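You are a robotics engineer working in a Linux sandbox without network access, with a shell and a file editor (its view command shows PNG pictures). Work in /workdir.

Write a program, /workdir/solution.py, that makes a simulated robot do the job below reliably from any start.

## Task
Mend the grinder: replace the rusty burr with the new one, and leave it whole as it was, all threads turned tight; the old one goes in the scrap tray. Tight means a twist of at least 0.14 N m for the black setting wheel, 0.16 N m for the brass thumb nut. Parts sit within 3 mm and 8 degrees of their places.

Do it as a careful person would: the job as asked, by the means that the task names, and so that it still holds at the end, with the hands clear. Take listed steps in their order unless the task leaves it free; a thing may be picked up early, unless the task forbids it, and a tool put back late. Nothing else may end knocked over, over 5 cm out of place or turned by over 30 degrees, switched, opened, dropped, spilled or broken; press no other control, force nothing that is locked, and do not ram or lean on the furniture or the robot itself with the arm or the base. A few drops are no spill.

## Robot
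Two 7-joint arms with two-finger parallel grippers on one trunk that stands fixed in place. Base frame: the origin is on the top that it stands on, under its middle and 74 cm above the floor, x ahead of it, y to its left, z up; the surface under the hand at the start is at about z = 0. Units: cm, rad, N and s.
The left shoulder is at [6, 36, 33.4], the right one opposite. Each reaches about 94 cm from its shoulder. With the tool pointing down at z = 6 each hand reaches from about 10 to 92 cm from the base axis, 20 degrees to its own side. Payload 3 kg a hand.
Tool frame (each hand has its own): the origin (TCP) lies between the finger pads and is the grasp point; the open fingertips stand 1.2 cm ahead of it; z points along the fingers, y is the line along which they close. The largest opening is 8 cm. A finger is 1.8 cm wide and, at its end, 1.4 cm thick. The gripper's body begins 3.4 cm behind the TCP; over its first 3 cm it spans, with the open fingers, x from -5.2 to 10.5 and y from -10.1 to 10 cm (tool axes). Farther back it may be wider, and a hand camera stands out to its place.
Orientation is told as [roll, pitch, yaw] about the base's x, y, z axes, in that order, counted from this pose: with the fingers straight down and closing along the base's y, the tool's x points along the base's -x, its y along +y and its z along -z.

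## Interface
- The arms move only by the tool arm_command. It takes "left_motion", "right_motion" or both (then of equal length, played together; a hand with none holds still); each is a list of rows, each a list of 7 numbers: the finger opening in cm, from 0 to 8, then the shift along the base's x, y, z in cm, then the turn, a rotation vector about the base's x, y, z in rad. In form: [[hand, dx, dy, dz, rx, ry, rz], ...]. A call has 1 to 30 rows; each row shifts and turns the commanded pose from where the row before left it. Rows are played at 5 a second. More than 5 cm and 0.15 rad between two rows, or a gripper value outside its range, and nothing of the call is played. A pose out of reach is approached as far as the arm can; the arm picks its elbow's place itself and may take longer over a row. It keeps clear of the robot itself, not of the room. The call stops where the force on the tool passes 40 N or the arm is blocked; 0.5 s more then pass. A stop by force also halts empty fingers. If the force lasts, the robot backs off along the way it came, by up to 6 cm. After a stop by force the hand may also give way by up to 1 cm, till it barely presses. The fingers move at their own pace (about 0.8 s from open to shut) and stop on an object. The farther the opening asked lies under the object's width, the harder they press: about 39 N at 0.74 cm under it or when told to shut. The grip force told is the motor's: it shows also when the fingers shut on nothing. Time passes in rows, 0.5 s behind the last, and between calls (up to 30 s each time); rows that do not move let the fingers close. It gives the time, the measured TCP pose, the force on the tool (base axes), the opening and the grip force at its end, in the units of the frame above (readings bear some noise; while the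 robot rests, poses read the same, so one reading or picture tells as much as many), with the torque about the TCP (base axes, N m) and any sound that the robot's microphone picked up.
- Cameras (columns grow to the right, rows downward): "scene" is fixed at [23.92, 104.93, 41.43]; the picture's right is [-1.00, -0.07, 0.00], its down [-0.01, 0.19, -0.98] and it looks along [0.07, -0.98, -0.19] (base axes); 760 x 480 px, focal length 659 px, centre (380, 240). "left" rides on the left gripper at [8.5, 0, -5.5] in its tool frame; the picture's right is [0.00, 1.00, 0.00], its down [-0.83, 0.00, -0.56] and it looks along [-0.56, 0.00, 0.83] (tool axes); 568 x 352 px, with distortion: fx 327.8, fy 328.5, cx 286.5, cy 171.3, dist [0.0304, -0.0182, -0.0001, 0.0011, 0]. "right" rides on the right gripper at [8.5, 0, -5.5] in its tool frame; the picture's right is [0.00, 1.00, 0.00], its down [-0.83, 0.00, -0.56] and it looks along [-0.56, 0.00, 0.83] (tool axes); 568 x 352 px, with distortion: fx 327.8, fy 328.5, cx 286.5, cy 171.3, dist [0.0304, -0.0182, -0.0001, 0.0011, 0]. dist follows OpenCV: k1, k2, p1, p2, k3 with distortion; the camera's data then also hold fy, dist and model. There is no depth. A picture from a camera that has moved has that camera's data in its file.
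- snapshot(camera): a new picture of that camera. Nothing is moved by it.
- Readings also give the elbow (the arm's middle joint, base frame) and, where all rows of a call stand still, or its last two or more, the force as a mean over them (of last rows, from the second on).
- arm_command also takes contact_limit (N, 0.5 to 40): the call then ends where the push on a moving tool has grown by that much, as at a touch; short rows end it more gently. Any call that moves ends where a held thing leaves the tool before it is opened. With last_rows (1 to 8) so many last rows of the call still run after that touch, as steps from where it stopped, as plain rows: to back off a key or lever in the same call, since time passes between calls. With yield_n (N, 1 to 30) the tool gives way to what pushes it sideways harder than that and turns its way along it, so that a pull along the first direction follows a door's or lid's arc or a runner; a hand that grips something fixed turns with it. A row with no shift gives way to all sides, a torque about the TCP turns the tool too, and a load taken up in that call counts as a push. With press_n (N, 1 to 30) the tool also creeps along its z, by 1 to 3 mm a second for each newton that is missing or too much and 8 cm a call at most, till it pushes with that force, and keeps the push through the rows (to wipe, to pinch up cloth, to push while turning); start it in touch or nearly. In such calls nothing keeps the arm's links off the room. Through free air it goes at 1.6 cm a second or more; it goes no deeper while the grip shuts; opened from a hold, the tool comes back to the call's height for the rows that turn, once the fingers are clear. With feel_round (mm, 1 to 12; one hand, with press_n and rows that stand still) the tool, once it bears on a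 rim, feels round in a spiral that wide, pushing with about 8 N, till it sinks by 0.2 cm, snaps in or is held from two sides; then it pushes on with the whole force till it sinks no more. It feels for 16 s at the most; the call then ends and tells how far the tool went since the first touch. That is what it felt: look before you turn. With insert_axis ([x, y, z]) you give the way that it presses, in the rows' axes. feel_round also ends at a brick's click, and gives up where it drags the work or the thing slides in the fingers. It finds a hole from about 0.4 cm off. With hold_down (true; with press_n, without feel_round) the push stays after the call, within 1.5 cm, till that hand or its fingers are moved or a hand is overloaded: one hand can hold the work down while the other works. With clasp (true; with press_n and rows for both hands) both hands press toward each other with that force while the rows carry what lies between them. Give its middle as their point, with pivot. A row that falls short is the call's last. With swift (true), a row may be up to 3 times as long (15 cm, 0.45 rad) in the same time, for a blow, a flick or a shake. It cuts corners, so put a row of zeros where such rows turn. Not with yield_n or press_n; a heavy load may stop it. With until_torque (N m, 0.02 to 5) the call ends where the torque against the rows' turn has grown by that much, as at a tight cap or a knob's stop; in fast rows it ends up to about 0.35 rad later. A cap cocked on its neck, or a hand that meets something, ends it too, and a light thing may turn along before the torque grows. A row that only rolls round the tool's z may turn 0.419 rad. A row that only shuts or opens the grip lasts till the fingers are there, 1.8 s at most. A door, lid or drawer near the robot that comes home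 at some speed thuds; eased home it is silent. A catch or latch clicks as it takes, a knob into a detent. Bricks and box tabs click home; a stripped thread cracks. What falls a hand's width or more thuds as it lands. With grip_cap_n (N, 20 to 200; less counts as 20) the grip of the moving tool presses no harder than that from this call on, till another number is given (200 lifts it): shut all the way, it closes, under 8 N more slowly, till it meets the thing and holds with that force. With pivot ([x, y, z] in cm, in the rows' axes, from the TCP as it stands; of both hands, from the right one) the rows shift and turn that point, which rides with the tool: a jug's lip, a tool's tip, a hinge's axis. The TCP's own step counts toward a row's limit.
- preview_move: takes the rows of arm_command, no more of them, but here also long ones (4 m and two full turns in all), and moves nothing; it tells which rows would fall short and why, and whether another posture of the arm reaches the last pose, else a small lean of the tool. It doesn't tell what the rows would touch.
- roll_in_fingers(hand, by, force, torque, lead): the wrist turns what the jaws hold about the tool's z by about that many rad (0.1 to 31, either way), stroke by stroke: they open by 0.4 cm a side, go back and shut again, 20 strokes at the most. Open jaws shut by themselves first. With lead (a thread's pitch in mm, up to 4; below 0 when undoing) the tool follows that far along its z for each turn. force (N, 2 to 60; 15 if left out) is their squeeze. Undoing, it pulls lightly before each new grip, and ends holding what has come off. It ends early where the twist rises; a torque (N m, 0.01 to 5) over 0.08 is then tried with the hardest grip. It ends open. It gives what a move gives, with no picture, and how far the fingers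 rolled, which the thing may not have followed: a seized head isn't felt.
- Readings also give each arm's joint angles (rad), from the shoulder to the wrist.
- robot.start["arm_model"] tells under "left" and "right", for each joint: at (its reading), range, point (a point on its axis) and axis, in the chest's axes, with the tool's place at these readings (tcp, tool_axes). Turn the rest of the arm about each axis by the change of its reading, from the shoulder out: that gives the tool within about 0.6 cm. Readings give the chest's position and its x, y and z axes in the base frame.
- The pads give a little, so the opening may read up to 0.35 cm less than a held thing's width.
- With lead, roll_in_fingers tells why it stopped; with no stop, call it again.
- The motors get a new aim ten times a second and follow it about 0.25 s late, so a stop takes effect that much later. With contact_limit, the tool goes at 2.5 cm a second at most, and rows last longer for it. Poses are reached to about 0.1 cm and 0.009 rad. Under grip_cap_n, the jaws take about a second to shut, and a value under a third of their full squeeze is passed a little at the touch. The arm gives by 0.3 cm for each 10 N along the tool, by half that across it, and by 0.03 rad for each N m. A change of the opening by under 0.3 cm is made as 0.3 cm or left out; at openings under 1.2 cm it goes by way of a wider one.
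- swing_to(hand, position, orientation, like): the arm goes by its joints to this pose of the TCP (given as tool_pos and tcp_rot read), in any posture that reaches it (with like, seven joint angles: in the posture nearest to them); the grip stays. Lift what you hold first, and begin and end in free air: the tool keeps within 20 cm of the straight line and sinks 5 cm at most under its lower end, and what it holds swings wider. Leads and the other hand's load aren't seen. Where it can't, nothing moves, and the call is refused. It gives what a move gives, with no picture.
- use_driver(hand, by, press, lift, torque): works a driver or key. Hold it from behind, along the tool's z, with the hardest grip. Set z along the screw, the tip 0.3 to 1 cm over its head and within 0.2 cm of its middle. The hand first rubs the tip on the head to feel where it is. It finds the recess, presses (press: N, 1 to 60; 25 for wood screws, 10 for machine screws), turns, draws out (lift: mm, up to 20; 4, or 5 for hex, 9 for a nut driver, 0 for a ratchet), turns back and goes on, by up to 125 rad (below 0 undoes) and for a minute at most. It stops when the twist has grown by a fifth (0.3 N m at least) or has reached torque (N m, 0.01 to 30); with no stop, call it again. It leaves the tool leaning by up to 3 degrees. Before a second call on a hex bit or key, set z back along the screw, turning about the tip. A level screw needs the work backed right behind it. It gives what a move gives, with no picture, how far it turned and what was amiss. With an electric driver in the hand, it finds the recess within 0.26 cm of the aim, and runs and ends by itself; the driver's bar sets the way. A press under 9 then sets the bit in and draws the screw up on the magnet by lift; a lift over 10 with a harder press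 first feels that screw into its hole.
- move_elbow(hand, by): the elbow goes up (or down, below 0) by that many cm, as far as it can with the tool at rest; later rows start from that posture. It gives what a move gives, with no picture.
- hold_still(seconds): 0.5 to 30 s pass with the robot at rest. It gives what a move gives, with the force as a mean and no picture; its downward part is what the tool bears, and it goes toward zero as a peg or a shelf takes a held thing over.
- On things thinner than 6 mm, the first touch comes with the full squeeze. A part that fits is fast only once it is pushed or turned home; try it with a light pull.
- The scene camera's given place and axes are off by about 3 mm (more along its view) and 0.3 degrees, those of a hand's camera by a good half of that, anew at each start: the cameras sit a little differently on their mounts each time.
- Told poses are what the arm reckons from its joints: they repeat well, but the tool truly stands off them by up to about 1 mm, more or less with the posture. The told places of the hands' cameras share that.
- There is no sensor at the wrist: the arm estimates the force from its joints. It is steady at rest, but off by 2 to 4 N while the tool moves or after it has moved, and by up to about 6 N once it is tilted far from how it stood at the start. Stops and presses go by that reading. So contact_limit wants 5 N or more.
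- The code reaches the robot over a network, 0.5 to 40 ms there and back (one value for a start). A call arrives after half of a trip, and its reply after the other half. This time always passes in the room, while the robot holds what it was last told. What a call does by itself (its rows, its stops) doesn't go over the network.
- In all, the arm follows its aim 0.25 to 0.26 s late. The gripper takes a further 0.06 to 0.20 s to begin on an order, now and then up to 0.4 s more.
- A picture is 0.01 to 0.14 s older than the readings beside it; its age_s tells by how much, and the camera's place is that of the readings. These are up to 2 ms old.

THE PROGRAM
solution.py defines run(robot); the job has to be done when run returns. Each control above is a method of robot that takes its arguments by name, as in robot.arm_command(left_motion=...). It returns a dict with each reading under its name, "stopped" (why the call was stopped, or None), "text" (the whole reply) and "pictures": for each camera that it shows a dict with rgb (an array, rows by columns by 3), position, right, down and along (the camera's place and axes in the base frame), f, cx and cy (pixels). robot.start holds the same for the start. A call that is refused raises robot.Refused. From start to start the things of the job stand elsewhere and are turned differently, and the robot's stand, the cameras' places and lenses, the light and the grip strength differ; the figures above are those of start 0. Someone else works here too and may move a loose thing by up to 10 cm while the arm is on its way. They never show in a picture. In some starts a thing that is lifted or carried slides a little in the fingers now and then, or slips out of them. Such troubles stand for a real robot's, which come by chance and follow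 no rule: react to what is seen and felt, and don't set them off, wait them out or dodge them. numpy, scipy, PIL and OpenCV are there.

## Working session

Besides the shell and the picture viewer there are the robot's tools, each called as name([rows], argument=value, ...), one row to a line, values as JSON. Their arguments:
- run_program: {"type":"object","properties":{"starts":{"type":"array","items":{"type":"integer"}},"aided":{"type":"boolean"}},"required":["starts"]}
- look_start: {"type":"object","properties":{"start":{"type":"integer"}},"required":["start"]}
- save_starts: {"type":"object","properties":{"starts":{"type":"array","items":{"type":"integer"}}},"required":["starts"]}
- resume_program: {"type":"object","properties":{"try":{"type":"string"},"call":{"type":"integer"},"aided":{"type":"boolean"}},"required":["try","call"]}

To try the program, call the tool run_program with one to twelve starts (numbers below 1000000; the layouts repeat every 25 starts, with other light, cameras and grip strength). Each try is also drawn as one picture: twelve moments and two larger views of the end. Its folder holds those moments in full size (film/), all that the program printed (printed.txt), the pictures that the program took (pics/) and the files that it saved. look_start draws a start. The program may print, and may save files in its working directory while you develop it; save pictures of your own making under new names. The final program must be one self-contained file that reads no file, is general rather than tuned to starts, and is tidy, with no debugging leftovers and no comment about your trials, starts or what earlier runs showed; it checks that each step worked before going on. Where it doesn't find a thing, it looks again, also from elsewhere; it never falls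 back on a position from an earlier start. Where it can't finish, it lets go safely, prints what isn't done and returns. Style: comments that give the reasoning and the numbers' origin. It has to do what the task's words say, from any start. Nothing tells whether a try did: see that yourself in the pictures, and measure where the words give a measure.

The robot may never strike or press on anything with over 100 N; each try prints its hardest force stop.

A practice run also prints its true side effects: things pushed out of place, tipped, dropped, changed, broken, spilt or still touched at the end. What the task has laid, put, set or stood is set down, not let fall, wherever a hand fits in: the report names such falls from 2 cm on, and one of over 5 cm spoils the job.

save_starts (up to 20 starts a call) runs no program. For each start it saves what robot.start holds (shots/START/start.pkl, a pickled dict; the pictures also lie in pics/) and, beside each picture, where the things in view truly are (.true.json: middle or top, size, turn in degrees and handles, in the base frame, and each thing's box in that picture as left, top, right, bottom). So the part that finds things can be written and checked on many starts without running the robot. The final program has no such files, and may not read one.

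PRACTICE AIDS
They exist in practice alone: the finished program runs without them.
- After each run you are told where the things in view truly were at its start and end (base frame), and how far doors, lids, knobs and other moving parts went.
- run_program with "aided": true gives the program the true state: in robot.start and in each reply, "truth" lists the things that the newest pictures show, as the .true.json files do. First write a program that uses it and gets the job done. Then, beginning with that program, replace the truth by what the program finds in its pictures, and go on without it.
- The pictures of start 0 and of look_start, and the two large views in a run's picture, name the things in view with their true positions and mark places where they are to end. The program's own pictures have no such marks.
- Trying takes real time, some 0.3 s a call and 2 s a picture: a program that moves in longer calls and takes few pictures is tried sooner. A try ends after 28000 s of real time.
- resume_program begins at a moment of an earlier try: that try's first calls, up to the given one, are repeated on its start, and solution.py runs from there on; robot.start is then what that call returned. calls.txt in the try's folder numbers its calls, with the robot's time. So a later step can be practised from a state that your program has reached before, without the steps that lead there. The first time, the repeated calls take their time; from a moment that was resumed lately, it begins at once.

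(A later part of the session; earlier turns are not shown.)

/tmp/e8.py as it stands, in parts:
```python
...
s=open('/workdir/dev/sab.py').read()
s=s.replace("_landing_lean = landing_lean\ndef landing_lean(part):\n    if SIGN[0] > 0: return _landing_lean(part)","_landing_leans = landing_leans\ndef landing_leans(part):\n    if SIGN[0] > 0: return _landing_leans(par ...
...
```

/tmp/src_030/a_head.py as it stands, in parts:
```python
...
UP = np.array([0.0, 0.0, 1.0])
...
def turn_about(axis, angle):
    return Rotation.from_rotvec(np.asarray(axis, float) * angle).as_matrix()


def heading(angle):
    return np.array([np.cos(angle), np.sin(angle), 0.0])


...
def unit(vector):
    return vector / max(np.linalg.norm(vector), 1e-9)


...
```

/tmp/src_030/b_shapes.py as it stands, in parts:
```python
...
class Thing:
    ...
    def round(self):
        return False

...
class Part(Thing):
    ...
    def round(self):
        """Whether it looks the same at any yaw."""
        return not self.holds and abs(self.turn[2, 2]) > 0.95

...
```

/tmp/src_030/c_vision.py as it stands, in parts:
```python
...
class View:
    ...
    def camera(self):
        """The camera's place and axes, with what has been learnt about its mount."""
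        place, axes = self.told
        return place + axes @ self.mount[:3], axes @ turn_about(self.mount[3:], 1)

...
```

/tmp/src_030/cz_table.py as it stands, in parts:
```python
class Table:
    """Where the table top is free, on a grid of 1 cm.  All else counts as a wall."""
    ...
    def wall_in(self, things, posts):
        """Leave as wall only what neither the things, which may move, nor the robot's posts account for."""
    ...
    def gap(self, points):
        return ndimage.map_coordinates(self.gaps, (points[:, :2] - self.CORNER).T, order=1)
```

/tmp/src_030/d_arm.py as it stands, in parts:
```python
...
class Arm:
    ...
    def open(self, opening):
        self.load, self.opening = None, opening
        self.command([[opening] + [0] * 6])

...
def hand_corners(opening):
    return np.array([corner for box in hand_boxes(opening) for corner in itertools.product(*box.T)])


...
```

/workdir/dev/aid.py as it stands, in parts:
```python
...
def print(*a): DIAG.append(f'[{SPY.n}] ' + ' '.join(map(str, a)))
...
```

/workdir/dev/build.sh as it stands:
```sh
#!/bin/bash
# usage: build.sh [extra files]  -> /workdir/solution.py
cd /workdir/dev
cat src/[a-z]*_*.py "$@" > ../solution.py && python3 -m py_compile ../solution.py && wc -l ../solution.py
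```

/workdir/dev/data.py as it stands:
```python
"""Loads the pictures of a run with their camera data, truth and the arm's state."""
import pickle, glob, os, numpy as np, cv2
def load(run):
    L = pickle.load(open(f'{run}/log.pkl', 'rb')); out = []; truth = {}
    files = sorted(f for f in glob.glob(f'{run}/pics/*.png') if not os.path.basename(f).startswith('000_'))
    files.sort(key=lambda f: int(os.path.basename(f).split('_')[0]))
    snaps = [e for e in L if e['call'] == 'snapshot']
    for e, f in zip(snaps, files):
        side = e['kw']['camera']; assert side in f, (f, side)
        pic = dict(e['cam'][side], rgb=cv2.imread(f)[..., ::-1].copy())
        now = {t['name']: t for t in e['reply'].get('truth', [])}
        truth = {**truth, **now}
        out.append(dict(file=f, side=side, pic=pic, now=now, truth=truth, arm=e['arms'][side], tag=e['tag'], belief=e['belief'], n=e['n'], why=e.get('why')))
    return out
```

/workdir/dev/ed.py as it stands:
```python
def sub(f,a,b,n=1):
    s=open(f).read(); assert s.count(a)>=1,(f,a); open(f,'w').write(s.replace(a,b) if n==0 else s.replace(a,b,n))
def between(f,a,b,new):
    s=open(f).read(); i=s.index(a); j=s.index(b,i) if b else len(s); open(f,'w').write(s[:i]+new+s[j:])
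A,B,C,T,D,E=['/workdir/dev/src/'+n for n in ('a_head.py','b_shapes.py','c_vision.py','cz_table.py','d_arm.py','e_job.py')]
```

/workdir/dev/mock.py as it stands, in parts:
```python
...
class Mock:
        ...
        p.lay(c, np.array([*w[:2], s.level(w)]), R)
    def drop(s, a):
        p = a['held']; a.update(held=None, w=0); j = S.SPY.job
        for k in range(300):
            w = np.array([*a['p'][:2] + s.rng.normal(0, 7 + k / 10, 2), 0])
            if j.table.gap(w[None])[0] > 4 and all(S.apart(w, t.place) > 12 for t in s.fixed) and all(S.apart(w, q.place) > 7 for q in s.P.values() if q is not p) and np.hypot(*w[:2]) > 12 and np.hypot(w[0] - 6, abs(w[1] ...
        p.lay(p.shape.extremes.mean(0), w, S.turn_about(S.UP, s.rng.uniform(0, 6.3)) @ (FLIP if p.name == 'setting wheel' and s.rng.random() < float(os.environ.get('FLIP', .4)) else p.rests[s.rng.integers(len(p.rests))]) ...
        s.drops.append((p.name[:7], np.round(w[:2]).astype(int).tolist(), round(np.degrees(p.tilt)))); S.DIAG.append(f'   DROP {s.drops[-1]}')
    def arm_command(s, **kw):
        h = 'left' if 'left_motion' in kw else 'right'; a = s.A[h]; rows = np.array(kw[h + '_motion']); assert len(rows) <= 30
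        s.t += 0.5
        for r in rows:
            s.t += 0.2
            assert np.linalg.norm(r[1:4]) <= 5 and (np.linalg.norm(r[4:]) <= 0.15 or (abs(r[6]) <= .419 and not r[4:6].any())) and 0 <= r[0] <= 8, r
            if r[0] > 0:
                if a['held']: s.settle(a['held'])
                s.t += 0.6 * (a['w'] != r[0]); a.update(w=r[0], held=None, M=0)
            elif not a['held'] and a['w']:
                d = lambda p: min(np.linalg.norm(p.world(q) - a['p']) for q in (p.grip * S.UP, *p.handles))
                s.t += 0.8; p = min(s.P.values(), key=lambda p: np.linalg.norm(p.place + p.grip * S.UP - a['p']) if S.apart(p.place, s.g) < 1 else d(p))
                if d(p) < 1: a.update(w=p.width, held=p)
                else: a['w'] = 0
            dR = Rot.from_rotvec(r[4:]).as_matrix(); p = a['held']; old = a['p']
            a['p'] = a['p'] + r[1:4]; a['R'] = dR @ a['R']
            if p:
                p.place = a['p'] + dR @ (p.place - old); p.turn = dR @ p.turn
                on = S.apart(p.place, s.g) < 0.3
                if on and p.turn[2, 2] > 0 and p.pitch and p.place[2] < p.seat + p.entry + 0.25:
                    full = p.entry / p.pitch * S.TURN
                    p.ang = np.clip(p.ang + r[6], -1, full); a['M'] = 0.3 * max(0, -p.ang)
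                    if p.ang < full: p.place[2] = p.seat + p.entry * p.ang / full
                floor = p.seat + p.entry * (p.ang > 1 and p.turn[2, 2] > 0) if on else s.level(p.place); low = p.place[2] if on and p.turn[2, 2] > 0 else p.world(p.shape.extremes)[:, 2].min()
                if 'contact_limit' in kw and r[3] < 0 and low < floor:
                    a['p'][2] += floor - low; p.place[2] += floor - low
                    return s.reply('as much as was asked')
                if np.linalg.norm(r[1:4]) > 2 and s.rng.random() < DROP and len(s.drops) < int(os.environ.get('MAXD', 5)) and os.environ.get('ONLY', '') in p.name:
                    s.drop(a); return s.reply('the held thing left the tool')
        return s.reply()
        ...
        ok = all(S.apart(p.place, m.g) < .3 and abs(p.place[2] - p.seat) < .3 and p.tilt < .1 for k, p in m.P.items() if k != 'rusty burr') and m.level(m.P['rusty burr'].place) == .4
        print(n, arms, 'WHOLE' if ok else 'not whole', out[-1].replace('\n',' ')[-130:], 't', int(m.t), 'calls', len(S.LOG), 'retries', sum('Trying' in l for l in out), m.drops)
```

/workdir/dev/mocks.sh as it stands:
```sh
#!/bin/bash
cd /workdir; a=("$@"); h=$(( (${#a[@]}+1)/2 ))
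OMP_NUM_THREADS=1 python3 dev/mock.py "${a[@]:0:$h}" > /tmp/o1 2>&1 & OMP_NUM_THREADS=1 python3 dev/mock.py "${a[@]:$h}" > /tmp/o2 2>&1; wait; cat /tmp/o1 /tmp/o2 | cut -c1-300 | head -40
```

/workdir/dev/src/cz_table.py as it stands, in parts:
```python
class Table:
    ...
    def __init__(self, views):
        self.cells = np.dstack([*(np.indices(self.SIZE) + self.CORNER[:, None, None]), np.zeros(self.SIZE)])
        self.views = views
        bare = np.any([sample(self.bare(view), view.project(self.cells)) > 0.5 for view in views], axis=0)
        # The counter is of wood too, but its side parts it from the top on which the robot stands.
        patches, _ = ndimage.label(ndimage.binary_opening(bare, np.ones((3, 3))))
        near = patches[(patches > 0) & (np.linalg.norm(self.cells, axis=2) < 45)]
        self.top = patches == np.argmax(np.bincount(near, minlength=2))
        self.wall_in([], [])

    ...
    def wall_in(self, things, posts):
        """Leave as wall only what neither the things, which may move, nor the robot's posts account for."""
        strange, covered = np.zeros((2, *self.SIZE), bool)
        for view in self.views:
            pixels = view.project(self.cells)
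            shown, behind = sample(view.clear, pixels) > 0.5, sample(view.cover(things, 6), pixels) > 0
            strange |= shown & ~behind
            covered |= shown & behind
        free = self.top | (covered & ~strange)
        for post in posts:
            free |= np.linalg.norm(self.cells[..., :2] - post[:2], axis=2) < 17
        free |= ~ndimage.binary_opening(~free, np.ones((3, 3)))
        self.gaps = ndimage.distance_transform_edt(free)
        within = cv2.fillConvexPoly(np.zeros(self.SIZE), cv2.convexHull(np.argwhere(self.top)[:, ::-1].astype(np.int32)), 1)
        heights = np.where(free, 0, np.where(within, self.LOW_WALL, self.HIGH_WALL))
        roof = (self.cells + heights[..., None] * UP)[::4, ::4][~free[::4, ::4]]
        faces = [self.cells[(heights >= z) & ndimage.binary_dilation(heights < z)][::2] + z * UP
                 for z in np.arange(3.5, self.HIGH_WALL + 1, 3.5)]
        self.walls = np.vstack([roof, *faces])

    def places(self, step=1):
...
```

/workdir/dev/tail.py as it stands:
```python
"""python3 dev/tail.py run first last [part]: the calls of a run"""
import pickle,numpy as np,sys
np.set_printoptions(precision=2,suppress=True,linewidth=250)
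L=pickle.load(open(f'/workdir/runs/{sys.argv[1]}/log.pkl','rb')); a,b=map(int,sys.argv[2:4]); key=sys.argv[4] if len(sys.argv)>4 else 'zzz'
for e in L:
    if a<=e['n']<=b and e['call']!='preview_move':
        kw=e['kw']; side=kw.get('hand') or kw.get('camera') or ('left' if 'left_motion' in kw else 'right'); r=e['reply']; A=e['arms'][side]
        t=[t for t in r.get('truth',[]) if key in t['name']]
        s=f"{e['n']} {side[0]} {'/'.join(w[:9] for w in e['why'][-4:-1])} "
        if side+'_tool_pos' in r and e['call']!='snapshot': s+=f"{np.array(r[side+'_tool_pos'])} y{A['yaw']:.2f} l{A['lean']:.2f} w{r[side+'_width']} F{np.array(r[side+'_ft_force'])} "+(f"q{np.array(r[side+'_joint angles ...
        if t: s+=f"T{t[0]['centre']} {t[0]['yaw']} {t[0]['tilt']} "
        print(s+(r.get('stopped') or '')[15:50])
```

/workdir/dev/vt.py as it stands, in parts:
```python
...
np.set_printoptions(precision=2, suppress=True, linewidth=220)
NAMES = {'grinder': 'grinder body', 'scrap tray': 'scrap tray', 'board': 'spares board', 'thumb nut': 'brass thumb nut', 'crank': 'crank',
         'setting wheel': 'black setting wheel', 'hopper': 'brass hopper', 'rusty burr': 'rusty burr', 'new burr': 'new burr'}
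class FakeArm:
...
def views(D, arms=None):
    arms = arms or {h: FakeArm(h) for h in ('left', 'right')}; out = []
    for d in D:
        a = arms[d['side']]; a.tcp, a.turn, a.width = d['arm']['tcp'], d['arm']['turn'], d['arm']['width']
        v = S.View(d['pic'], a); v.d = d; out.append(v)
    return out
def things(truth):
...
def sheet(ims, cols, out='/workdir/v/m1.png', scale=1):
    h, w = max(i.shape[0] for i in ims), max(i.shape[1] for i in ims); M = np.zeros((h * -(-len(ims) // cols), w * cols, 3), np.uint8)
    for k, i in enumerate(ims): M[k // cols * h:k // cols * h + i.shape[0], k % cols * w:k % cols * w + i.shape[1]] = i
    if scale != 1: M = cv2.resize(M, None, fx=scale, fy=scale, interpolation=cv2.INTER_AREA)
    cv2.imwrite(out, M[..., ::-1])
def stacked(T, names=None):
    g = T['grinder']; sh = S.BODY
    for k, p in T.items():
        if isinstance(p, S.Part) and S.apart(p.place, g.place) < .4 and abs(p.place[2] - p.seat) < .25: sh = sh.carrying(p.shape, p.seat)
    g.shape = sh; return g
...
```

```bash
cd /workdir; sed -n 1,130p dev/src/c_vision.py
```

```text
# ------------------------------------------------------------------------------------------------
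# Seeing
# ------------------------------------------------------------------------------------------------

COLOURS = ('wood', 'brass', 'rust', 'blue', 'grey', 'dark', 'glare')
WOOD_TINT = np.array([0.32, 0.43])  # log(red / green) and log(green / blue) of the table in white light


def finger(side, width):
    """One finger in the tool's axes, drawn a little stout, as it only serves to hide things."""
    loops = [(1.05, -0.1, 1.55, 1.3), (1.05, -0.1, 1.75, -1.0), (1.3, 0.0, 3.2, -3.4)]
    return [np.array([(x * half, side * (width / 2 + y), z) for x, y in ((-1, y0), (1, y0), (1, y1), (-1, y1))])
            for half, y0, y1, z in loops]


def sample(image, pixels):
    """The image between its pixels; zero outside it."""
    flat = np.zeros(((pixels[..., 0].size // 1000 + 1) * 1000, 2), np.float32)  # OpenCV wants short rows
    flat[:pixels[..., 0].size] = pixels.reshape(-1, 2)
    values = cv2.remap(image, flat.reshape(-1, 1000, 2), None, cv2.INTER_LINEAR)
    return values.reshape(len(flat), *image.shape[2:])[:pixels[..., 0].size].reshape(pixels.shape[:-1] + image.shape[2:])


class View:
    """A picture from a hand's camera, freed of the lens's distortion and sorted into colours and edges."""

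    def __init__(self, picture, arm):
        self.focal = np.array([picture['f'], picture.get('fy', picture['f'])])
        self.centre = np.array([picture['cx'], picture['cy']])
        self.told = np.array(picture['position']), np.array([picture[axis] for axis in ('right', 'down', 'along')]).T
        self.mount = arm.mount
        width = arm.reading('width')
        self.fingers = Thing('fingers', Shape([finger(-1, width), finger(1, width)]), arm.tcp, arm.turn)
        lens = np.array([[self.focal[0], 0, self.centre[0]], [0, self.focal[1], self.centre[1]], [0, 0, 1]])
        maps = cv2.initUndistortRectifyMap(lens, np.array(picture.get('dist', [0.0] * 5)), None, lens,
                                           picture['rgb'].shape[1::-1], cv2.CV_32FC1)
        self.rgb = cv2.remap(picture['rgb'].astype(np.float32), *maps, cv2.INTER_LINEAR, borderMode=cv2.BORDER_REPLICATE)
        self.clear = 1 - self.cover([self.fingers])
        self.clear[:3] = self.clear[-3:] = self.clear[:, :3] = self.clear[:, -3:] = 0
        self.sort_colours(arm)
        self.find_edges()

    def sort_colours(self, arm):
        rgb = cv2.GaussianBlur(self.rgb, (0, 0), 1.0)
        tint = -np.diff(np.log(rgb + 6), axis=2)  # the 6 keeps the grain of dark spots out of it
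        woody = (np.abs(tint - WOOD_TINT) < [0.2, 0.3]).all(2) & (self.clear > 0)
        if arm.cast is None:  # the first picture is mostly of the table, and gives the camera's cast
            arm.cast = np.median(tint[woody], axis=0) - WOOD_TINT
        warm, yellow = np.moveaxis(tint - arm.cast, 2, 0)
        light = rgb[..., 1] / (np.median(rgb[woody][:, 1]) if woody.sum() > 2000 else 140)
        glare = rgb.min(2) > 215
        brass = (yellow > 0.85) | ((yellow > 0.5) & (yellow > 3 * warm))
        rust = (warm > 0.33) & (warm > np.minimum(yellow + 0.09, 0.52)) & ~brass
        blue = (warm < -0.17) & (yellow < -0.12)
        grey = (np.abs(warm) < 0.15) & (np.abs(yellow) < 0.2) & ~blue
        dark = (grey & (light < 0.85)) | ((light < 0.25) & ~brass & ~rust & (yellow < 0.3))
        wood = (warm > 0.12) & (yellow > 0.12) & ~(brass | rust | grey | dark)
        masks = (wood, brass, rust, blue, grey | dark, dark, glare)
        self.colours = {name: mask * self.clear for name, mask in zip(COLOURS, masks)}

    def find_edges(self):
        """The colour gradients' products, in shares of the local brightness, so that shade does no harm."""
        rgb = cv2.GaussianBlur(self.rgb, (0, 0), 0.8)
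        level = cv2.GaussianBlur(self.rgb.mean(2), (0, 0), 7) + 25
        across, down = (cv2.Scharr(rgb, -1, *way, scale=1 / 32) / level[..., None] for way in ((1, 0), (0, 1)))
        self.gradients = np.dstack([(across ** 2).mean(2), (across * down).mean(2), (down ** 2).mean(2)])

    def camera(self):
        """The camera's place and axes, with what has been learnt about its mount."""
        place, axes = self.told
        return place + axes @ self.mount[:3], axes @ turn_about(self.mount[3:], 1)

    def project(self, points):
        place, axes = self.camera()
        local = (points - place) @ axes
        return local[..., :2] / np.maximum(local[..., 2:], 0.5) * self.focal + self.centre

    def hull(self, corners):
        return corners[cv2.convexHull(self.project(corners).astype(np.float32), returnPoints=False)[:, 0]]

    def cover(self, things, margin=0):
        """The part of the picture that the things take up."""
        mask = np.zeros(self.rgb.shape[:2], np.uint8)
        for thing in things:
            for corners in thing.shape.corners:
                cv2.fillConvexPoly(mask, np.round(self.project(self.hull(thing.world(corners)))).astype(np.int32), 1)
        return cv2.dilate(mask, np.ones((2 * margin + 1,) * 2, np.uint8)).astype(np.float32)

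    def hidden(self, points, things):
        """Whether the ray to each point runs through one of the things, by more than a graze."""
        eye = self.camera()[0]
        hidden = np.zeros(len(points), bool)
        for thing in things:
            start, rays = (eye - thing.place) @ thing.turn, (points - eye) @ thing.turn
            for faces in thing.shape.faces:
                outside, slopes = faces[:, :3] @ start + faces[:, 3] + 0.03, rays @ faces[:, :3].T + 1e-9
                crossings = -outside / slopes
                entry = np.where(slopes < 0, crossings, 0).max(1)
                hidden |= entry < np.where(slopes > 0, crossings, 1).min(1).clip(max=1)
        return hidden

    def outline(self, thing, others):
        """Points, 3 pixels apart, on the edges that a thing should show here, and the edges' normals."""
        loops = [self.hull(thing.world(corners)) for corners in thing.shape.corners]
        if abs(unit(self.camera()[0] - thing.place) @ thing.turn[:, 2]) > 0.25:  # rims do not show edge on
            loops += [thing.world(rim) for rim in thing.shape.rims]
        points, runs = map(np.vstack, zip(*(along_loop(loop, 3, self.project(loop)) for loop in loops)))
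        pixels = self.project(points)
        normals = (self.project(points + 1e-3 * runs) - pixels) @ [[0, -1], [1, 0]]
        shown = np.flatnonzero(sample(self.clear, pixels) > 0.99)
        shown = shown[~self.hidden(points[shown], [thing, *others])]
        return points[shown], normals[shown] / np.linalg.norm(normals[shown], axis=1, keepdims=True)

    def blank_edges(self, things):
        """Leave out the edges that known things show, lest they be taken for those of another."""
        for pixel in self.project(np.vstack([self.outline(thing, things)[0] for thing in things])):
            cv2.circle(self.clear, np.round(pixel).astype(int).tolist(), 4, 0, -1)

    def edge_strength(self, pixels, normals):
        """From 0 to 1, how sharply the picture changes along the normals and not across them."""
        xx, xy, yy = np.moveaxis(sample(self.gradients, pixels), -1, 0)
        x, y = np.moveaxis(normals, -1, 0)
        lengthwise = xx * x * x + 2 * xy * x * y + yy * y * y
        excess = np.sqrt(np.abs(lengthwise)) - np.sqrt(np.abs(xx + yy - lengthwise))
        excess = np.maximum(excess, 0) * sample(self.clear, pixels)
        return excess / (excess + 0.03)  # the wood's grain stays under 0.015, a part's edge is over 0.04


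def colour_scores(shape, views, places, turn, others=()):
    """How well the pictures' colours suit a shape at each of the places; what others cover does not count."""
```

```bash
cd /workdir; cat > dev/t_leaf.py <<'E'
import sys; sys.path.insert(0,'/workdir/dev')
from vt import *
import pickle, os
seen={}
for run in sorted(glob.glob('/workdir/runs/0[23]*_start*'))[::-1]:
    n=int(run.split('start')[-1])%25
    if n in seen or not os.path.exists(run+'/log.pkl'): continue
    try: D=load(run)
    except Exception as e: continue
    if len(D)<4 or 'find' not in D[3]['tag']: continue
    T={}
    for d in D[::-1]: T.update(d['now'])
    if 'spice grinder leaflet' not in T: continue
    seen[n]=(run,D[:4],T)
pickle.dump(seen,open('/workdir/v/leaf.pkl','wb'))
print({n:r[0][-12:] for n,r in sorted(seen.items())})
sift=cv2.SIFT_create()
for n,(run,D,T) in sorted(seen.items())[:8]:
    V=views(D); L=T['spice grinder leaflet']; c=np.array(L['centre'])*[1,1,0]; R=S.turn_about(S.UP,np.radians(L['yaw']))
    F=[sift.detectAndCompute(cv2.cvtColor(v.rgb.astype(np.uint8),cv2.COLOR_RGB2GRAY),None) for v in V]; P=[]
    for i in range(4):
      for j in range(i):
        for m,m2 in cv2.BFMatcher().knnMatch(F[i][1],F[j][1],k=2):
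            if m.distance>.75*m2.distance: continue
            rays=[]
            for v,kp in ((V[i],F[i][0][m.queryIdx]),(V[j],F[j][0][m.trainIdx])):
                e,a=v.camera(); rays.append((e,S.unit(a@np.append((np.array(kp.pt)-v.centre)/v.focal,1))))
            (e1,d1),(e2,d2)=rays; t=np.linalg.lstsq(np.column_stack([d1,-d2]),e2-e1,rcond=None)[0]; p1,p2=e1+t[0]*d1,e2+t[1]*d2
            if np.linalg.norm(p1-p2)<.4: P.append(((p1+p2)/2-c)@R)
    P=np.array(P).reshape(-1,3); P=P[(abs(P[:,0])<21)&(abs(P[:,1])<10)&(P[:,2]>1)]
    if len(P)>5:
        k=np.polyfit(P[:,2],P[:,1],1); ok=abs(np.polyval(k,P[:,2])-P[:,1])<1.5; k=np.polyfit(P[ok,2],P[ok,1],1); print(n,len(P),'y = %.2f z + %.1f'%tuple(k),'zmax %.0f'%P[:,2].max())
E
python3 dev/t_leaf.py 2>&1 | tail -12 | cut -c1-900
```

```text
{0: '/027_start50', 1: '/027_start51', 2: '/029_start77', 3: '/027_start53', 4: '/028_start54', 5: '031_start105', 6: '/026_start31', 7: '031_start107', 8: '031_start108', 9: '/028_start59', 10: '031_start110', 11: '/026_start36', 12: '/027_start62', 13: '/027_start63', 14: '/029_start64', 15: '/029_start65', 16: '/029_start66', 17: '/029_start67', 18: '/029_start68', 19: '/029_start69', 20: '/029_start70', 21: '/029_start71', 24: '/029_start74'}
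0 17 y = 0.61 z + -10.3 zmax 7
1 37 y = 0.61 z + -10.1 zmax 14
2 21 y = 0.52 z + -8.5 zmax 12
3 32 y = -0.03 z + -5.3 zmax 105
4 44 y = 0.59 z + -10.5 zmax 15
5 20 y = 0.69 z + -10.7 zmax 12
6 35 y = 0.56 z + -9.4 zmax 14
7 19 y = 0.37 z + -9.9 zmax 30
```

```bash
cd /workdir; cat > dev/t_leaf2.py <<'E'
import sys; sys.path.insert(0,'/workdir/dev')
from vt import *
import pickle
from scipy import ndimage
seen=pickle.load(open('/workdir/v/leaf.pkl','rb')); ims=[]
for n,(run,D,T) in sorted(seen.items()):
    V=views(D); tb=S.Table(V); TH=things(T); st=[stacked(TH)]+[TH[k] for k in ('scrap tray','board','new burr') if k in TH]
    tb.wall_in(st,[(0,0),(6,36),(6,-36)])
    L=T['spice grinder leaflet']; c=np.array(L['centre'])*[1,1,0]; R=S.turn_about(S.UP,np.radians(L['yaw']))
    within=cv2.fillConvexPoly(np.zeros(tb.SIZE),cv2.convexHull(np.argwhere(tb.top)[:,::-1].astype(np.int32)),1)
    H=tb.heights if hasattr(tb,'heights') else np.where(tb.gaps>0,0,np.where(within,28,42))
    im=cv2.applyColorMap((H*6).astype(np.uint8),cv2.COLORMAP_VIRIDIS)[...,::-1].copy(); im=cv2.resize(im,None,fx=2,fy=2,interpolation=cv2.INTER_NEAREST)
    box=np.array([[21,-9.65,0],[21,9.65,0],[-21,9.65,0],[-21,-9.65,0]])@R.T+c
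    cv2.polylines(im,[np.round((box[:,1::-1]-tb.CORNER[::-1]+.5)*2).astype(np.int32)],True,(255,0,0),1); cv2.putText(im,str(n),(3,14),0,.5,(255,255,255)); ims.append(im)
    loc=(tb.cells-c)@R; inside=(abs(loc[...,0])<21)&(abs(loc[...,1])<9.65); true=np.minimum((loc[...,1]+9.65)/.577,26.5)
    ex=(H-true)[inside]; fr=inside&(loc[...,1]<0)
    print(n,'min excess %.1f'%ex.min(),'n<-2:',(ex<-2).sum(),'median excess front %.1f'%np.median((H-true)[fr]),end=' | ')
sheet(ims,5)
E
python3 dev/t_leaf2.py 2>&1 | tail -5 | cut -c1-1800
```

```text
0 min excess -26.5 n<-2: 4 median excess front 18.9 | 1 min excess -26.5 n<-2: 4 median excess front 19.1 | 2 min excess -26.5 n<-2: 7 median excess front 18.4 | 3 min excess -26.5 n<-2: 13 median excess front 17.8 | 4 min excess -26.5 n<-2: 7 median excess front 18.5 | 5 min excess -26.5 n<-2: 21 median excess front 19.6 | 6 min excess -26.5 n<-2: 13 median excess front 18.8 | 7 min excess -26.5 n<-2: 7 median excess front 19.1 | 8 min excess -26.5 n<-2: 4 median excess front 18.9 | 9 min excess -26.5 n<-2: 8 median excess front 18.8 | 10 min excess -26.5 n<-2: 4 median excess front 18.8 | 11 min excess -26.5 n<-2: 4 median excess front 19.0 | 12 min excess 1.5 n<-2: 0 median excess front 19.2 | 13 min excess -26.5 n<-2: 11 median excess front 17.2 | 14 min excess -26.5 n<-2: 11 median excess front 18.5 | 15 min excess -26.5 n<-2: 5 median excess front 18.8 | 16 min excess -26.5 n<-2: 4 median excess front 19.2 | 17 min excess -25.3 n<-2: 9 median excess front 18.4 | 18 min excess -3.3 n<-2: 3 median excess front 18.4 | 19 min excess -26.5 n<-2: 4 median excess front 18.9 | 20 min excess -26.5 n<-2: 12 median excess front 18.2 | 21 min excess -26.5 n<-2: 12 median excess front 18.8 | 24 min excess -26.5 n<-2: 11 median excess front 17.8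 | 
```

View /workdir/v/m1.png

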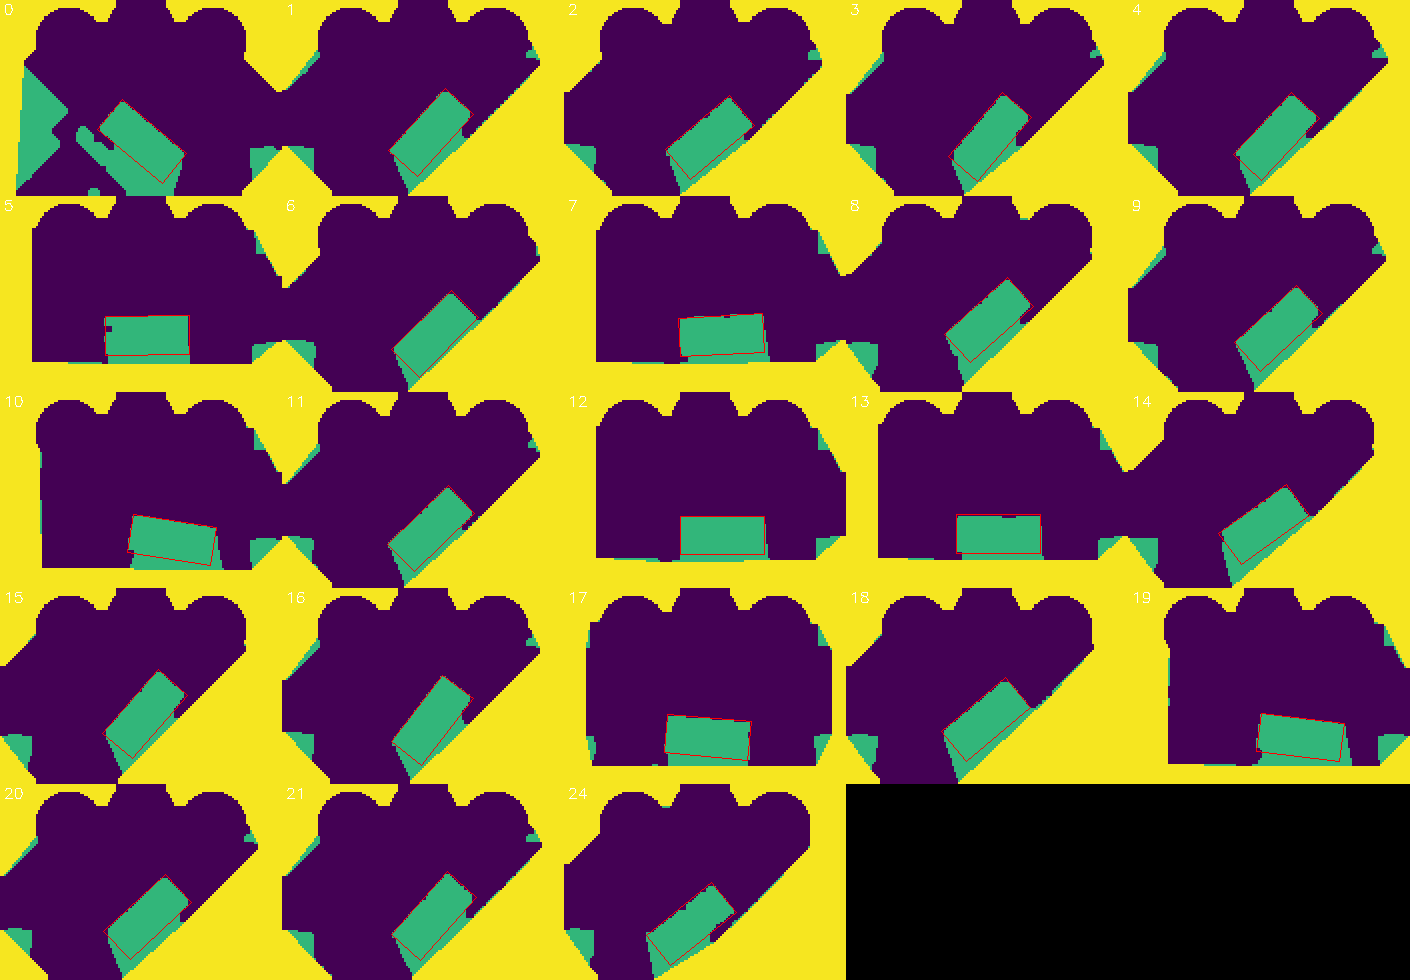

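```bash
cd /workdir; python3 - <<'E'
import sys; sys.path.insert(0,'dev')
from ed import *
sub(T,"""        heights = np.where(free, 0, np.where(within, self.LOW_WALL, self.HIGH_WALL))
        roof = (self.cells + heights[..., None] * UP)[::4, ::4][~free[::4, ::4]]
        faces = [self.cells[(heights >= z) & ndimage.binary_dilation(heights < z)][::2] + z * UP
                 for z in np.arange(3.5, self.HIGH_WALL + 1, 3.5)]
        self.walls = np.vstack([roof, *faces])
""","""        self.heights = np.where(free, 0, np.where(within, self.LOW_WALL, self.HIGH_WALL))
        self.lean_leaflet()
        roof = (self.cells + self.heights[..., None] * UP)[::4, ::4][~free[::4, ::4]]
        faces = [self.cells[(self.heights >= z) & ndimage.binary_dilation(self.heights < z)][::2] + z * UP
                 for z in np.arange(3.5, self.HIGH_WALL + 1, 3.5)]
        self.walls = np.vstack([roof, *faces])

    def lean_leaflet(self):
        \"\"\"The leaflet leans back by 30 degrees from a straight foot 42 cm long; that leaves room for a hand.\"\"\"
        leaflet = self.main_patch(self.heights == self.LOW_WALL, 60)
        if leaflet.any():
            depths = self.cells[leaflet] @ np.array([heading(angle) for angle in np.linspace(-1.3, 1.3, 261)]).T
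            depths -= depths.min(0)
            depth = depths[:, np.argmax((depths < 2.5).sum(0))]
            if (depth < 2.5).sum() > 2 * 35:  # else its foot does not show, and it stays a sheer wall
                self.heights[leaflet] = np.minimum(3.5 + depth / np.tan(np.radians(30)), self.LOW_WALL)

    def main_patch(self, mask, reach):
        \"\"\"The patch of a mask that has the most cells within that reach of the robot.\"\"\"
        patches, _ = ndimage.label(mask)
        near = patches[mask & (np.linalg.norm(self.cells, axis=2) < reach)]
        return mask & (patches == np.argmax(np.bincount(near, minlength=1)))
""")
sub(T,"""        patches, _ = ndimage.label(ndimage.binary_opening(bare, np.ones((3, 3))))
        near = patches[(patches > 0) & (np.linalg.norm(self.cells, axis=2) < 45)]
        self.top = patches == np.argmax(np.bincount(near, minlength=2))
""","""        self.top = self.main_patch(ndimage.binary_opening(bare, np.ones((3, 3))), 45)
""")
E
sed -i "s|ex=(H-true)\[inside\]|ex=(H-true)[inside\&(H>0)]|" dev/t_leaf2.py; python3 dev/t_leaf2.py 2>&1 | tail -5 | cut -c1-1800
```

```text
0 min excess 1.5 n<-2: 0 median excess front 2.9 | 1 min excess 1.5 n<-2: 0 median excess front 3.1 | 2 min excess 1.5 n<-2: 0 median excess front 2.4 | 3 min excess 1.5 n<-2: 0 median excess front 1.9 | 4 min excess 1.5 n<-2: 0 median excess front 2.6 | 5 min excess 1.5 n<-2: 0 median excess front 2.7 | 6 min excess 1.5 n<-2: 0 median excess front 3.0 | 7 min excess 1.5 n<-2: 0 median excess front 3.3 | 8 min excess 1.5 n<-2: 0 median excess front 2.9 | 9 min excess 1.5 n<-2: 0 median excess front 2.8 | 10 min excess 1.5 n<-2: 0 median excess front 2.9 | 11 min excess 1.5 n<-2: 0 median excess front 3.0 | 12 min excess 1.5 n<-2: 0 median excess front 2.9 | 13 min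 excess 1.3 n<-2: 0 median excess front 1.6 | 14 min excess 1.5 n<-2: 0 median excess front 2.7 | 15 min excess 1.5 n<-2: 0 median excess front 2.9 | 16 min excess 1.5 n<-2: 0 median excess front 3.1 | 17 min excess 1.5 n<-2: 0 median excess front 2.4 | 18 min excess 1.5 n<-2: 0 median excess front 2.4 | 19 min excess 1.5 n<-2: 0 median excess front 2.7 | 20 min excess 1.5 n<-2: 0 median excess front 2.4 | 21 min excess 1.5 n<-2: 0 median excess front 2.9 | 24 min excess 1.3 n<-2: 0 median excess front 2.6 | 
```

View /workdir/v/m1.png

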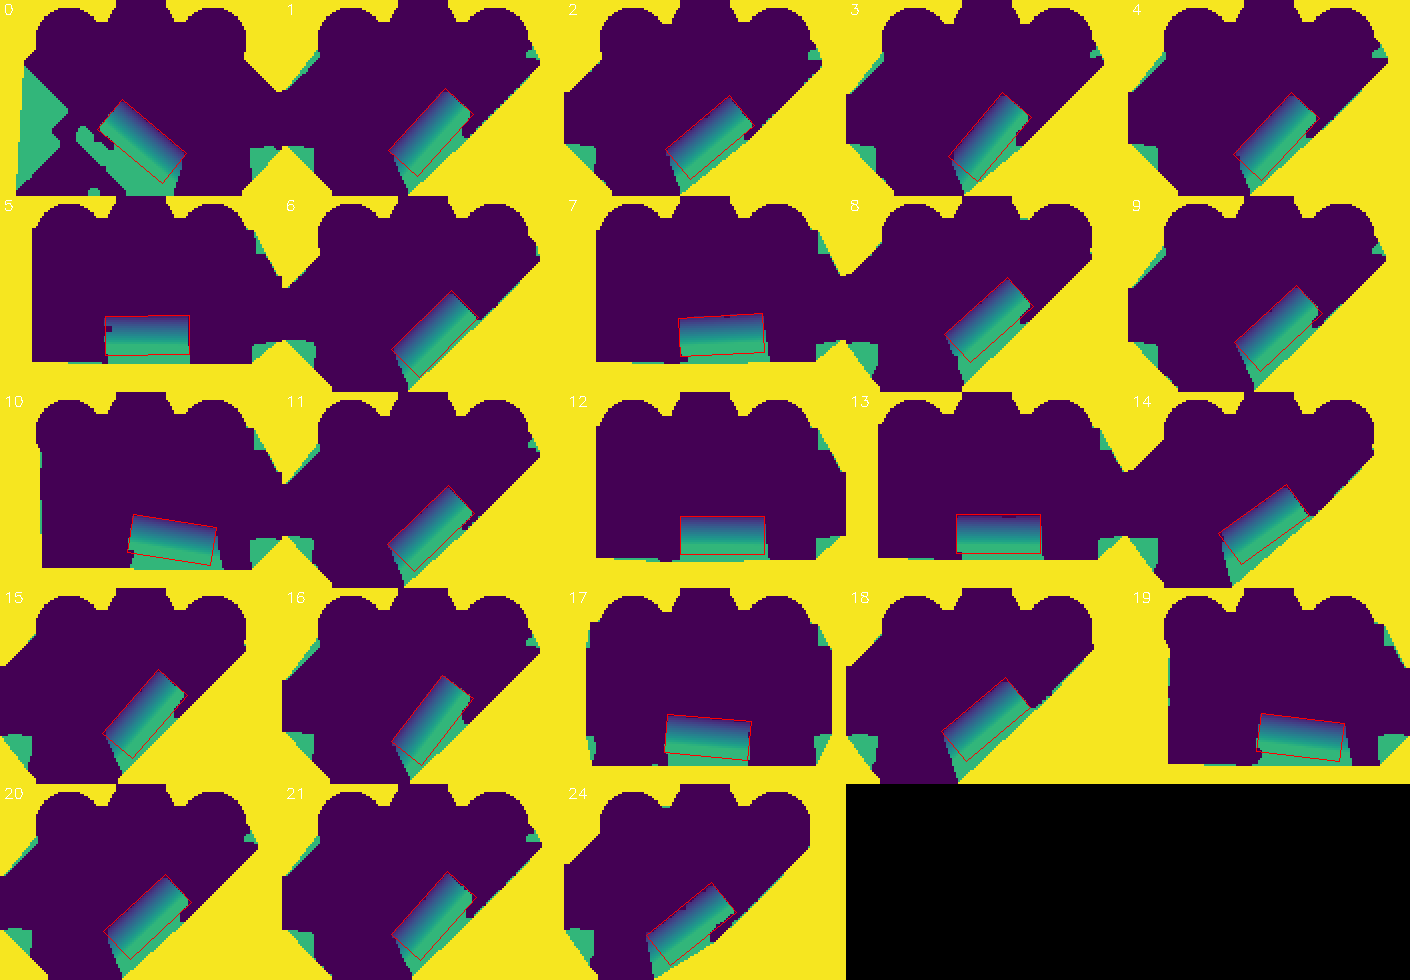

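```bash
cd /workdir; cat runs/031_start107/diag.txt | cut -c1-200 | head -50; python3 - <<'E'
import pickle,numpy as np
L=pickle.load(open('/workdir/runs/031_start107/log.pkl','rb')); last=None
for e in L:
    r=e.get('reply') or {}
    for t in r.get('truth',[]) if isinstance(r,dict) else []:
        if 'leaflet' in t['name'] and (t['centre'],t['yaw'])!=last: last=(t['centre'],t['yaw']); print(e['n'],e['call'],e['tag'],last)
E
```

```text
[34] find the things ok t=54 call 34 r
[88] take off the thumb nut ok t=139 call 88 r
[111] take off the crank ok t=167 call 111 r
[161] take off the setting wheel ok t=244 call 161 r
   call 176 take off the hopper heard thud
   stop 176 take off the hopper stopped in row 7 (right hand): the held thing left the tool; the commanded pose is now the
[176] Trying again: the hopper slipped out of the fingers.
   recognise 195 hopper q 0.85 views 2 at [42.1 -3.4  2.4] tilt 180 yaw -95; true [42.2, -3.3, 2.9] 180 -80.0 edges 0.59
[223] Trying again: the hopper needs a fresh look.
   recognise 238 hopper q 0.83 views 2 at [31.8 -3.9  2.7] tilt 83 yaw -30; true [31.3, -3.6, 2.6] 83 56.0 edges 0.56
[261] Trying again: the hopper needs a fresh look.
   preview 265 take off the hopper (row 10: the arm would meet the robot's body; short by 0.4 cm and 0.12
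   preview 266 take off the hopper (row 12: the arm would meet the robot's body; short by 0.0 cm and 0.10
   preview 267 take off the hopper (row 11: the arm would meet the robot's body; short by 0.0 cm and 0.10
   preview 268 take off the hopper (row 11: the arm would meet the robot's body; short by 0.4 cm and 0.14
   recognise 282 hopper q 0.86 views 2 at [32.1 -4.1  3.4] tilt 0 yaw 76; true [32.1, -4.0, 2.9] 0 75.0 edges 0.58
[282] take off the hopper ok t=455 call 282 r
[307] put the rusty burr in the tray ok t=494 call 307 r
   stop 348 put on the new burr stopped in row 2 (left hand): it sank and bears again, or is held from two sides; the comm
[351] put on the new burr ok t=562 call 351 l
[395] put on the hopper ok t=624 call 395 r
   stop 410 put on the setting wheel tight stopped in row 4 (right hand): the held thing left the tool; the commanded pose is now the
[410] Trying again: the setting wheel slipped out of the fingers.
   recognise 424 setting wheel q 0.91 views 2 at [32.2 15.6  0.6] tilt 0 yaw -1; true [32.2, 15.7, 0.6] 0 64.0 edges 0.65
[509] The setting wheel is tight, at 0.37 N m.
[511] put on the setting wheel tight ok t=766 call 511 r
   low 517 see crank 0.09
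[517] Trying again: the crank is not where it was.
   recognise 532 crank q 0.95 views 2 at [23.5  1.6  1.8] tilt 2 yaw 132; true [24.2, 0.8, 1.9] 2 132.0 edges 0.71
   stop 560 put on the crank stopped in row 2 (right hand): it sank and bears again, or is held from two sides; the com
[563] put on the crank ok t=833 call 563 r
[663] The thumb nut is tight, at 0.37 N m.
[665] put on the thumb nut tight ok t=961 call 665 r
[673] check the work ok t=968 call 673 r
[673] DONE cpu 158
1 arm_command find the things ([54.8, 8.1, 13.3], -87.0)
176 arm_command take off the hopper ([55.3, 8.3, 13.3], -86.0)
```

```bash
cd /workdir; python3 dev/tail.py 031_start107 170 178 | cut -c1-260; python3 - <<'E'
import pickle,numpy as np
L=pickle.load(open('/workdir/runs/031_start107/log.pkl','rb'))
for e in L:
    if e['n'] in (175,176): print(e['n'],e['call'],np.round(np.array(e['kw'].get('right_motion',[[0]*7])),2).tolist(), e['reply'].get('text','')[:600] if isinstance(e['reply'],dict) else '')
E
```

```text
170 r reach_for/move/play [17.41 15.62 13.64] y2.91 l0.00 w7.7 F[-0.5  1.3 -0.2] 
171 r take/reach_for/see 
172 r settle/move/play [17.41 15.62 13.63] y2.91 l0.00 w7.7 F[-0.5  1.4 -0.2] 
173 r bring/take/grip [17.41 15.64 13.63] y2.91 l0.00 w5.68 F[-0.5  1.9 -0.2] 
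174 r draw_off/move/play [17.39 15.67 24.4 ] y2.91 l0.00 w5.68 F[-0.3  0.6 -3.6] 
176 r travel_to/travel/play [31.93 -4.01 24.42] y3.14 l-0.01 w0.0 F[-0.2  0.7  0.1] 7 (right hand): the held thing left
177 r recover/withdraw/open [31.9  -3.98 24.42] y3.14 l-0.01 w4.0 F[-0.1  0.6  0. ] 
178 r withdraw/move/play [31.9  -3.98 24.42] y3.14 l-0.01 w4.0 F[-0.2  0.7  0. ] 
175 preview_move [[0.0, 2.93, -2.47, 0.0, 0.0, 0.0, 0.03], [0.0, 2.66, -2.62, 0.0, 0.0, 0.0, 0.03], [0.0, 2.37, -2.75, 0.0, 0.0, 0.0, 0.03], [0.0, 2.09, -2.86, 0.0, -0.0, 0.0, 0.03], [0.0, 1.79, -2.93, 0.0, -0.0, 0.0, 0.03], [0.0, 1.51, -2.98, 0.0, -0.0, 0.0, 0.03], [0.0, 1.21, -3.01, 0.0, -0.0, 0.0, 0.03], [0.0, 0.0, 0.0, -3.22, -0.0, -0.0, -0.0], [0.0, 0.0, 0.0, -3.21, -0.0, -0.0, -0.0], [0.0, 0.0, 0.0, -3.22, -0.0, -0.0, -0.0], [0.0, 0.0, 0.0, -3.22, -0.0, -0.0, -0.0]] 
176 arm_command [[0.0, 2.93, -2.47, 0.0, 0.0, 0.0, 0.03], [0.0, 2.66, -2.62, 0.0, 0.0, 0.0, 0.03], [0.0, 2.37, -2.75, 0.0, 0.0, 0.0, 0.03], [0.0, 2.09, -2.86, 0.0, -0.0, 0.0, 0.03], [0.0, 1.79, -2.93, 0.0, -0.0, 0.0, 0.03], [0.0, 1.51, -2.98, 0.0, -0.0, 0.0, 0.03], [0.0, 1.21, -3.01, 0.0, -0.0, 0.0, 0.03]] 
```

```bash
cd /workdir; python3 - <<'E'
import sys; sys.path.insert(0,'dev')
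from ed import *
sub(T,'''        """The leaflet leans back by 30 degrees from a straight foot 42 cm long; that leaves room for a hand."""''','''        """The leaflet leans back from a straight foot 42 cm long, which leaves room for a hand.

        Of its 30 degrees 20 are counted, as the higher links of the arm are only roughly known.
        """''')
sub(T,"np.tan(np.radians(30))","np.tan(np.radians(20))")
M='/workdir/dev/mock.py'
sub(M,"""            if j.table.gap(w[None])[0] > 4 and all(""","""            if os.environ.get('LEAF'):
                c, R = s.leaf(); w = c + R @ [s.rng.uniform(-21, 21), -9.65 - p.width / 2 - (4 if p.name == 'crank' else 0) - s.rng.uniform(0.3, 4), 0]
            if j.table.gap(w[None])[0] > (1 if os.environ.get('LEAF') else 4) and all(""")
sub(M,"""    def drop(s, a):""","""    def leaf(s):
        L = s.T['spice grinder leaflet']; return np.array(L['centre']) * [1, 1, 0], S.turn_about(S.UP, np.radians(L['yaw']))
    def leaf_gap(s, a):
        if 'spice grinder leaflet' not in s.T: return
        c, R = s.leaf(); P = (S.hand_corners(a['w']) @ a['R'].T + a['p'] - c) @ R
        d = np.max([np.abs(P[:, 0]) - 21, P[:, 1] - 9.65, P[:, 2] - 26.5, (-9.65 + .577 * P[:, 2] - P[:, 1]) * .866], axis=0).min(); s.least = min(getattr(s, 'least', 99), d)
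    def drop(s, a):""")
sub(M,"""            a['p'] = a['p'] + r[1:4]; a['R'] = dR @ a['R']
""","""            a['p'] = a['p'] + r[1:4]; a['R'] = dR @ a['R']; s.leaf_gap(a)
""")
sub(M,"'t', int(m.t),","'leaf %.1f' % getattr(m, 'least', 99), 't', int(m.t),")
E
dev/build.sh aid.py; time LEAF=1 DROP=0.03 MAXD=3 dev/mocks.sh 33 26 28 30 25 44 35 39
```

```text
1960 ../solution.py
33 llllll not whole [344] STOPPED put on the new burr: no hand can get at the new burr leaf 0.3 t 413 calls 344 retries 3 [('new bur', [38, -6], 120), ('new bur', [26, 6], 180), ('new bur', [31, 1], 0)]
26 llllllllllll WHOLE [506] DONE cpu 61 leaf 5.4 t 657 calls 506 retries 2 [('crank', [47, -16], 76)]
28 llllllllll not whole [539] STOPPED put on the thumb nut tight: the thumb nut is nowhere to be seen leaf 2.3 t 624 calls 539 retries 4 [('hopper', [45, -10], 0), ('hopper', [44, -10], 83), ('thumb n', [53, -13], 180)]
30 rrrrrrrrrrrr WHOLE [609] DONE cpu 136 leaf 0.7 t 738 calls 609 retries 6 [('setting', [41, 17], 0), ('setting', [43, 4], 180)]
25 rrrrrrrrrrrr WHOLE [443] DONE cpu 35 leaf 2.5 t 594 calls 443 retries 0 []
44 rrrrrrlrrrrr WHOLE [731] DONE cpu 193 leaf 1.1 t 887 calls 731 retries 9 [('thumb n', [47, 12], 0), ('setting', [49, 32], 180), ('new bur', [46, 22], 180)]
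35 rrrrrrlrrrrr WHOLE [509] DONE cpu 84 leaf 1.1 t 657 calls 509 retries 2 [('crank', [45, 21], 90)]
39 llllllllllll WHOLE [476] DONE cpu 37 leaf 0.7 t 606 calls 476 retries 1 [('hopper', [45, -19], 0)]
real	6m30.315s
user	12m3.419s
sys	0m12.004s
```

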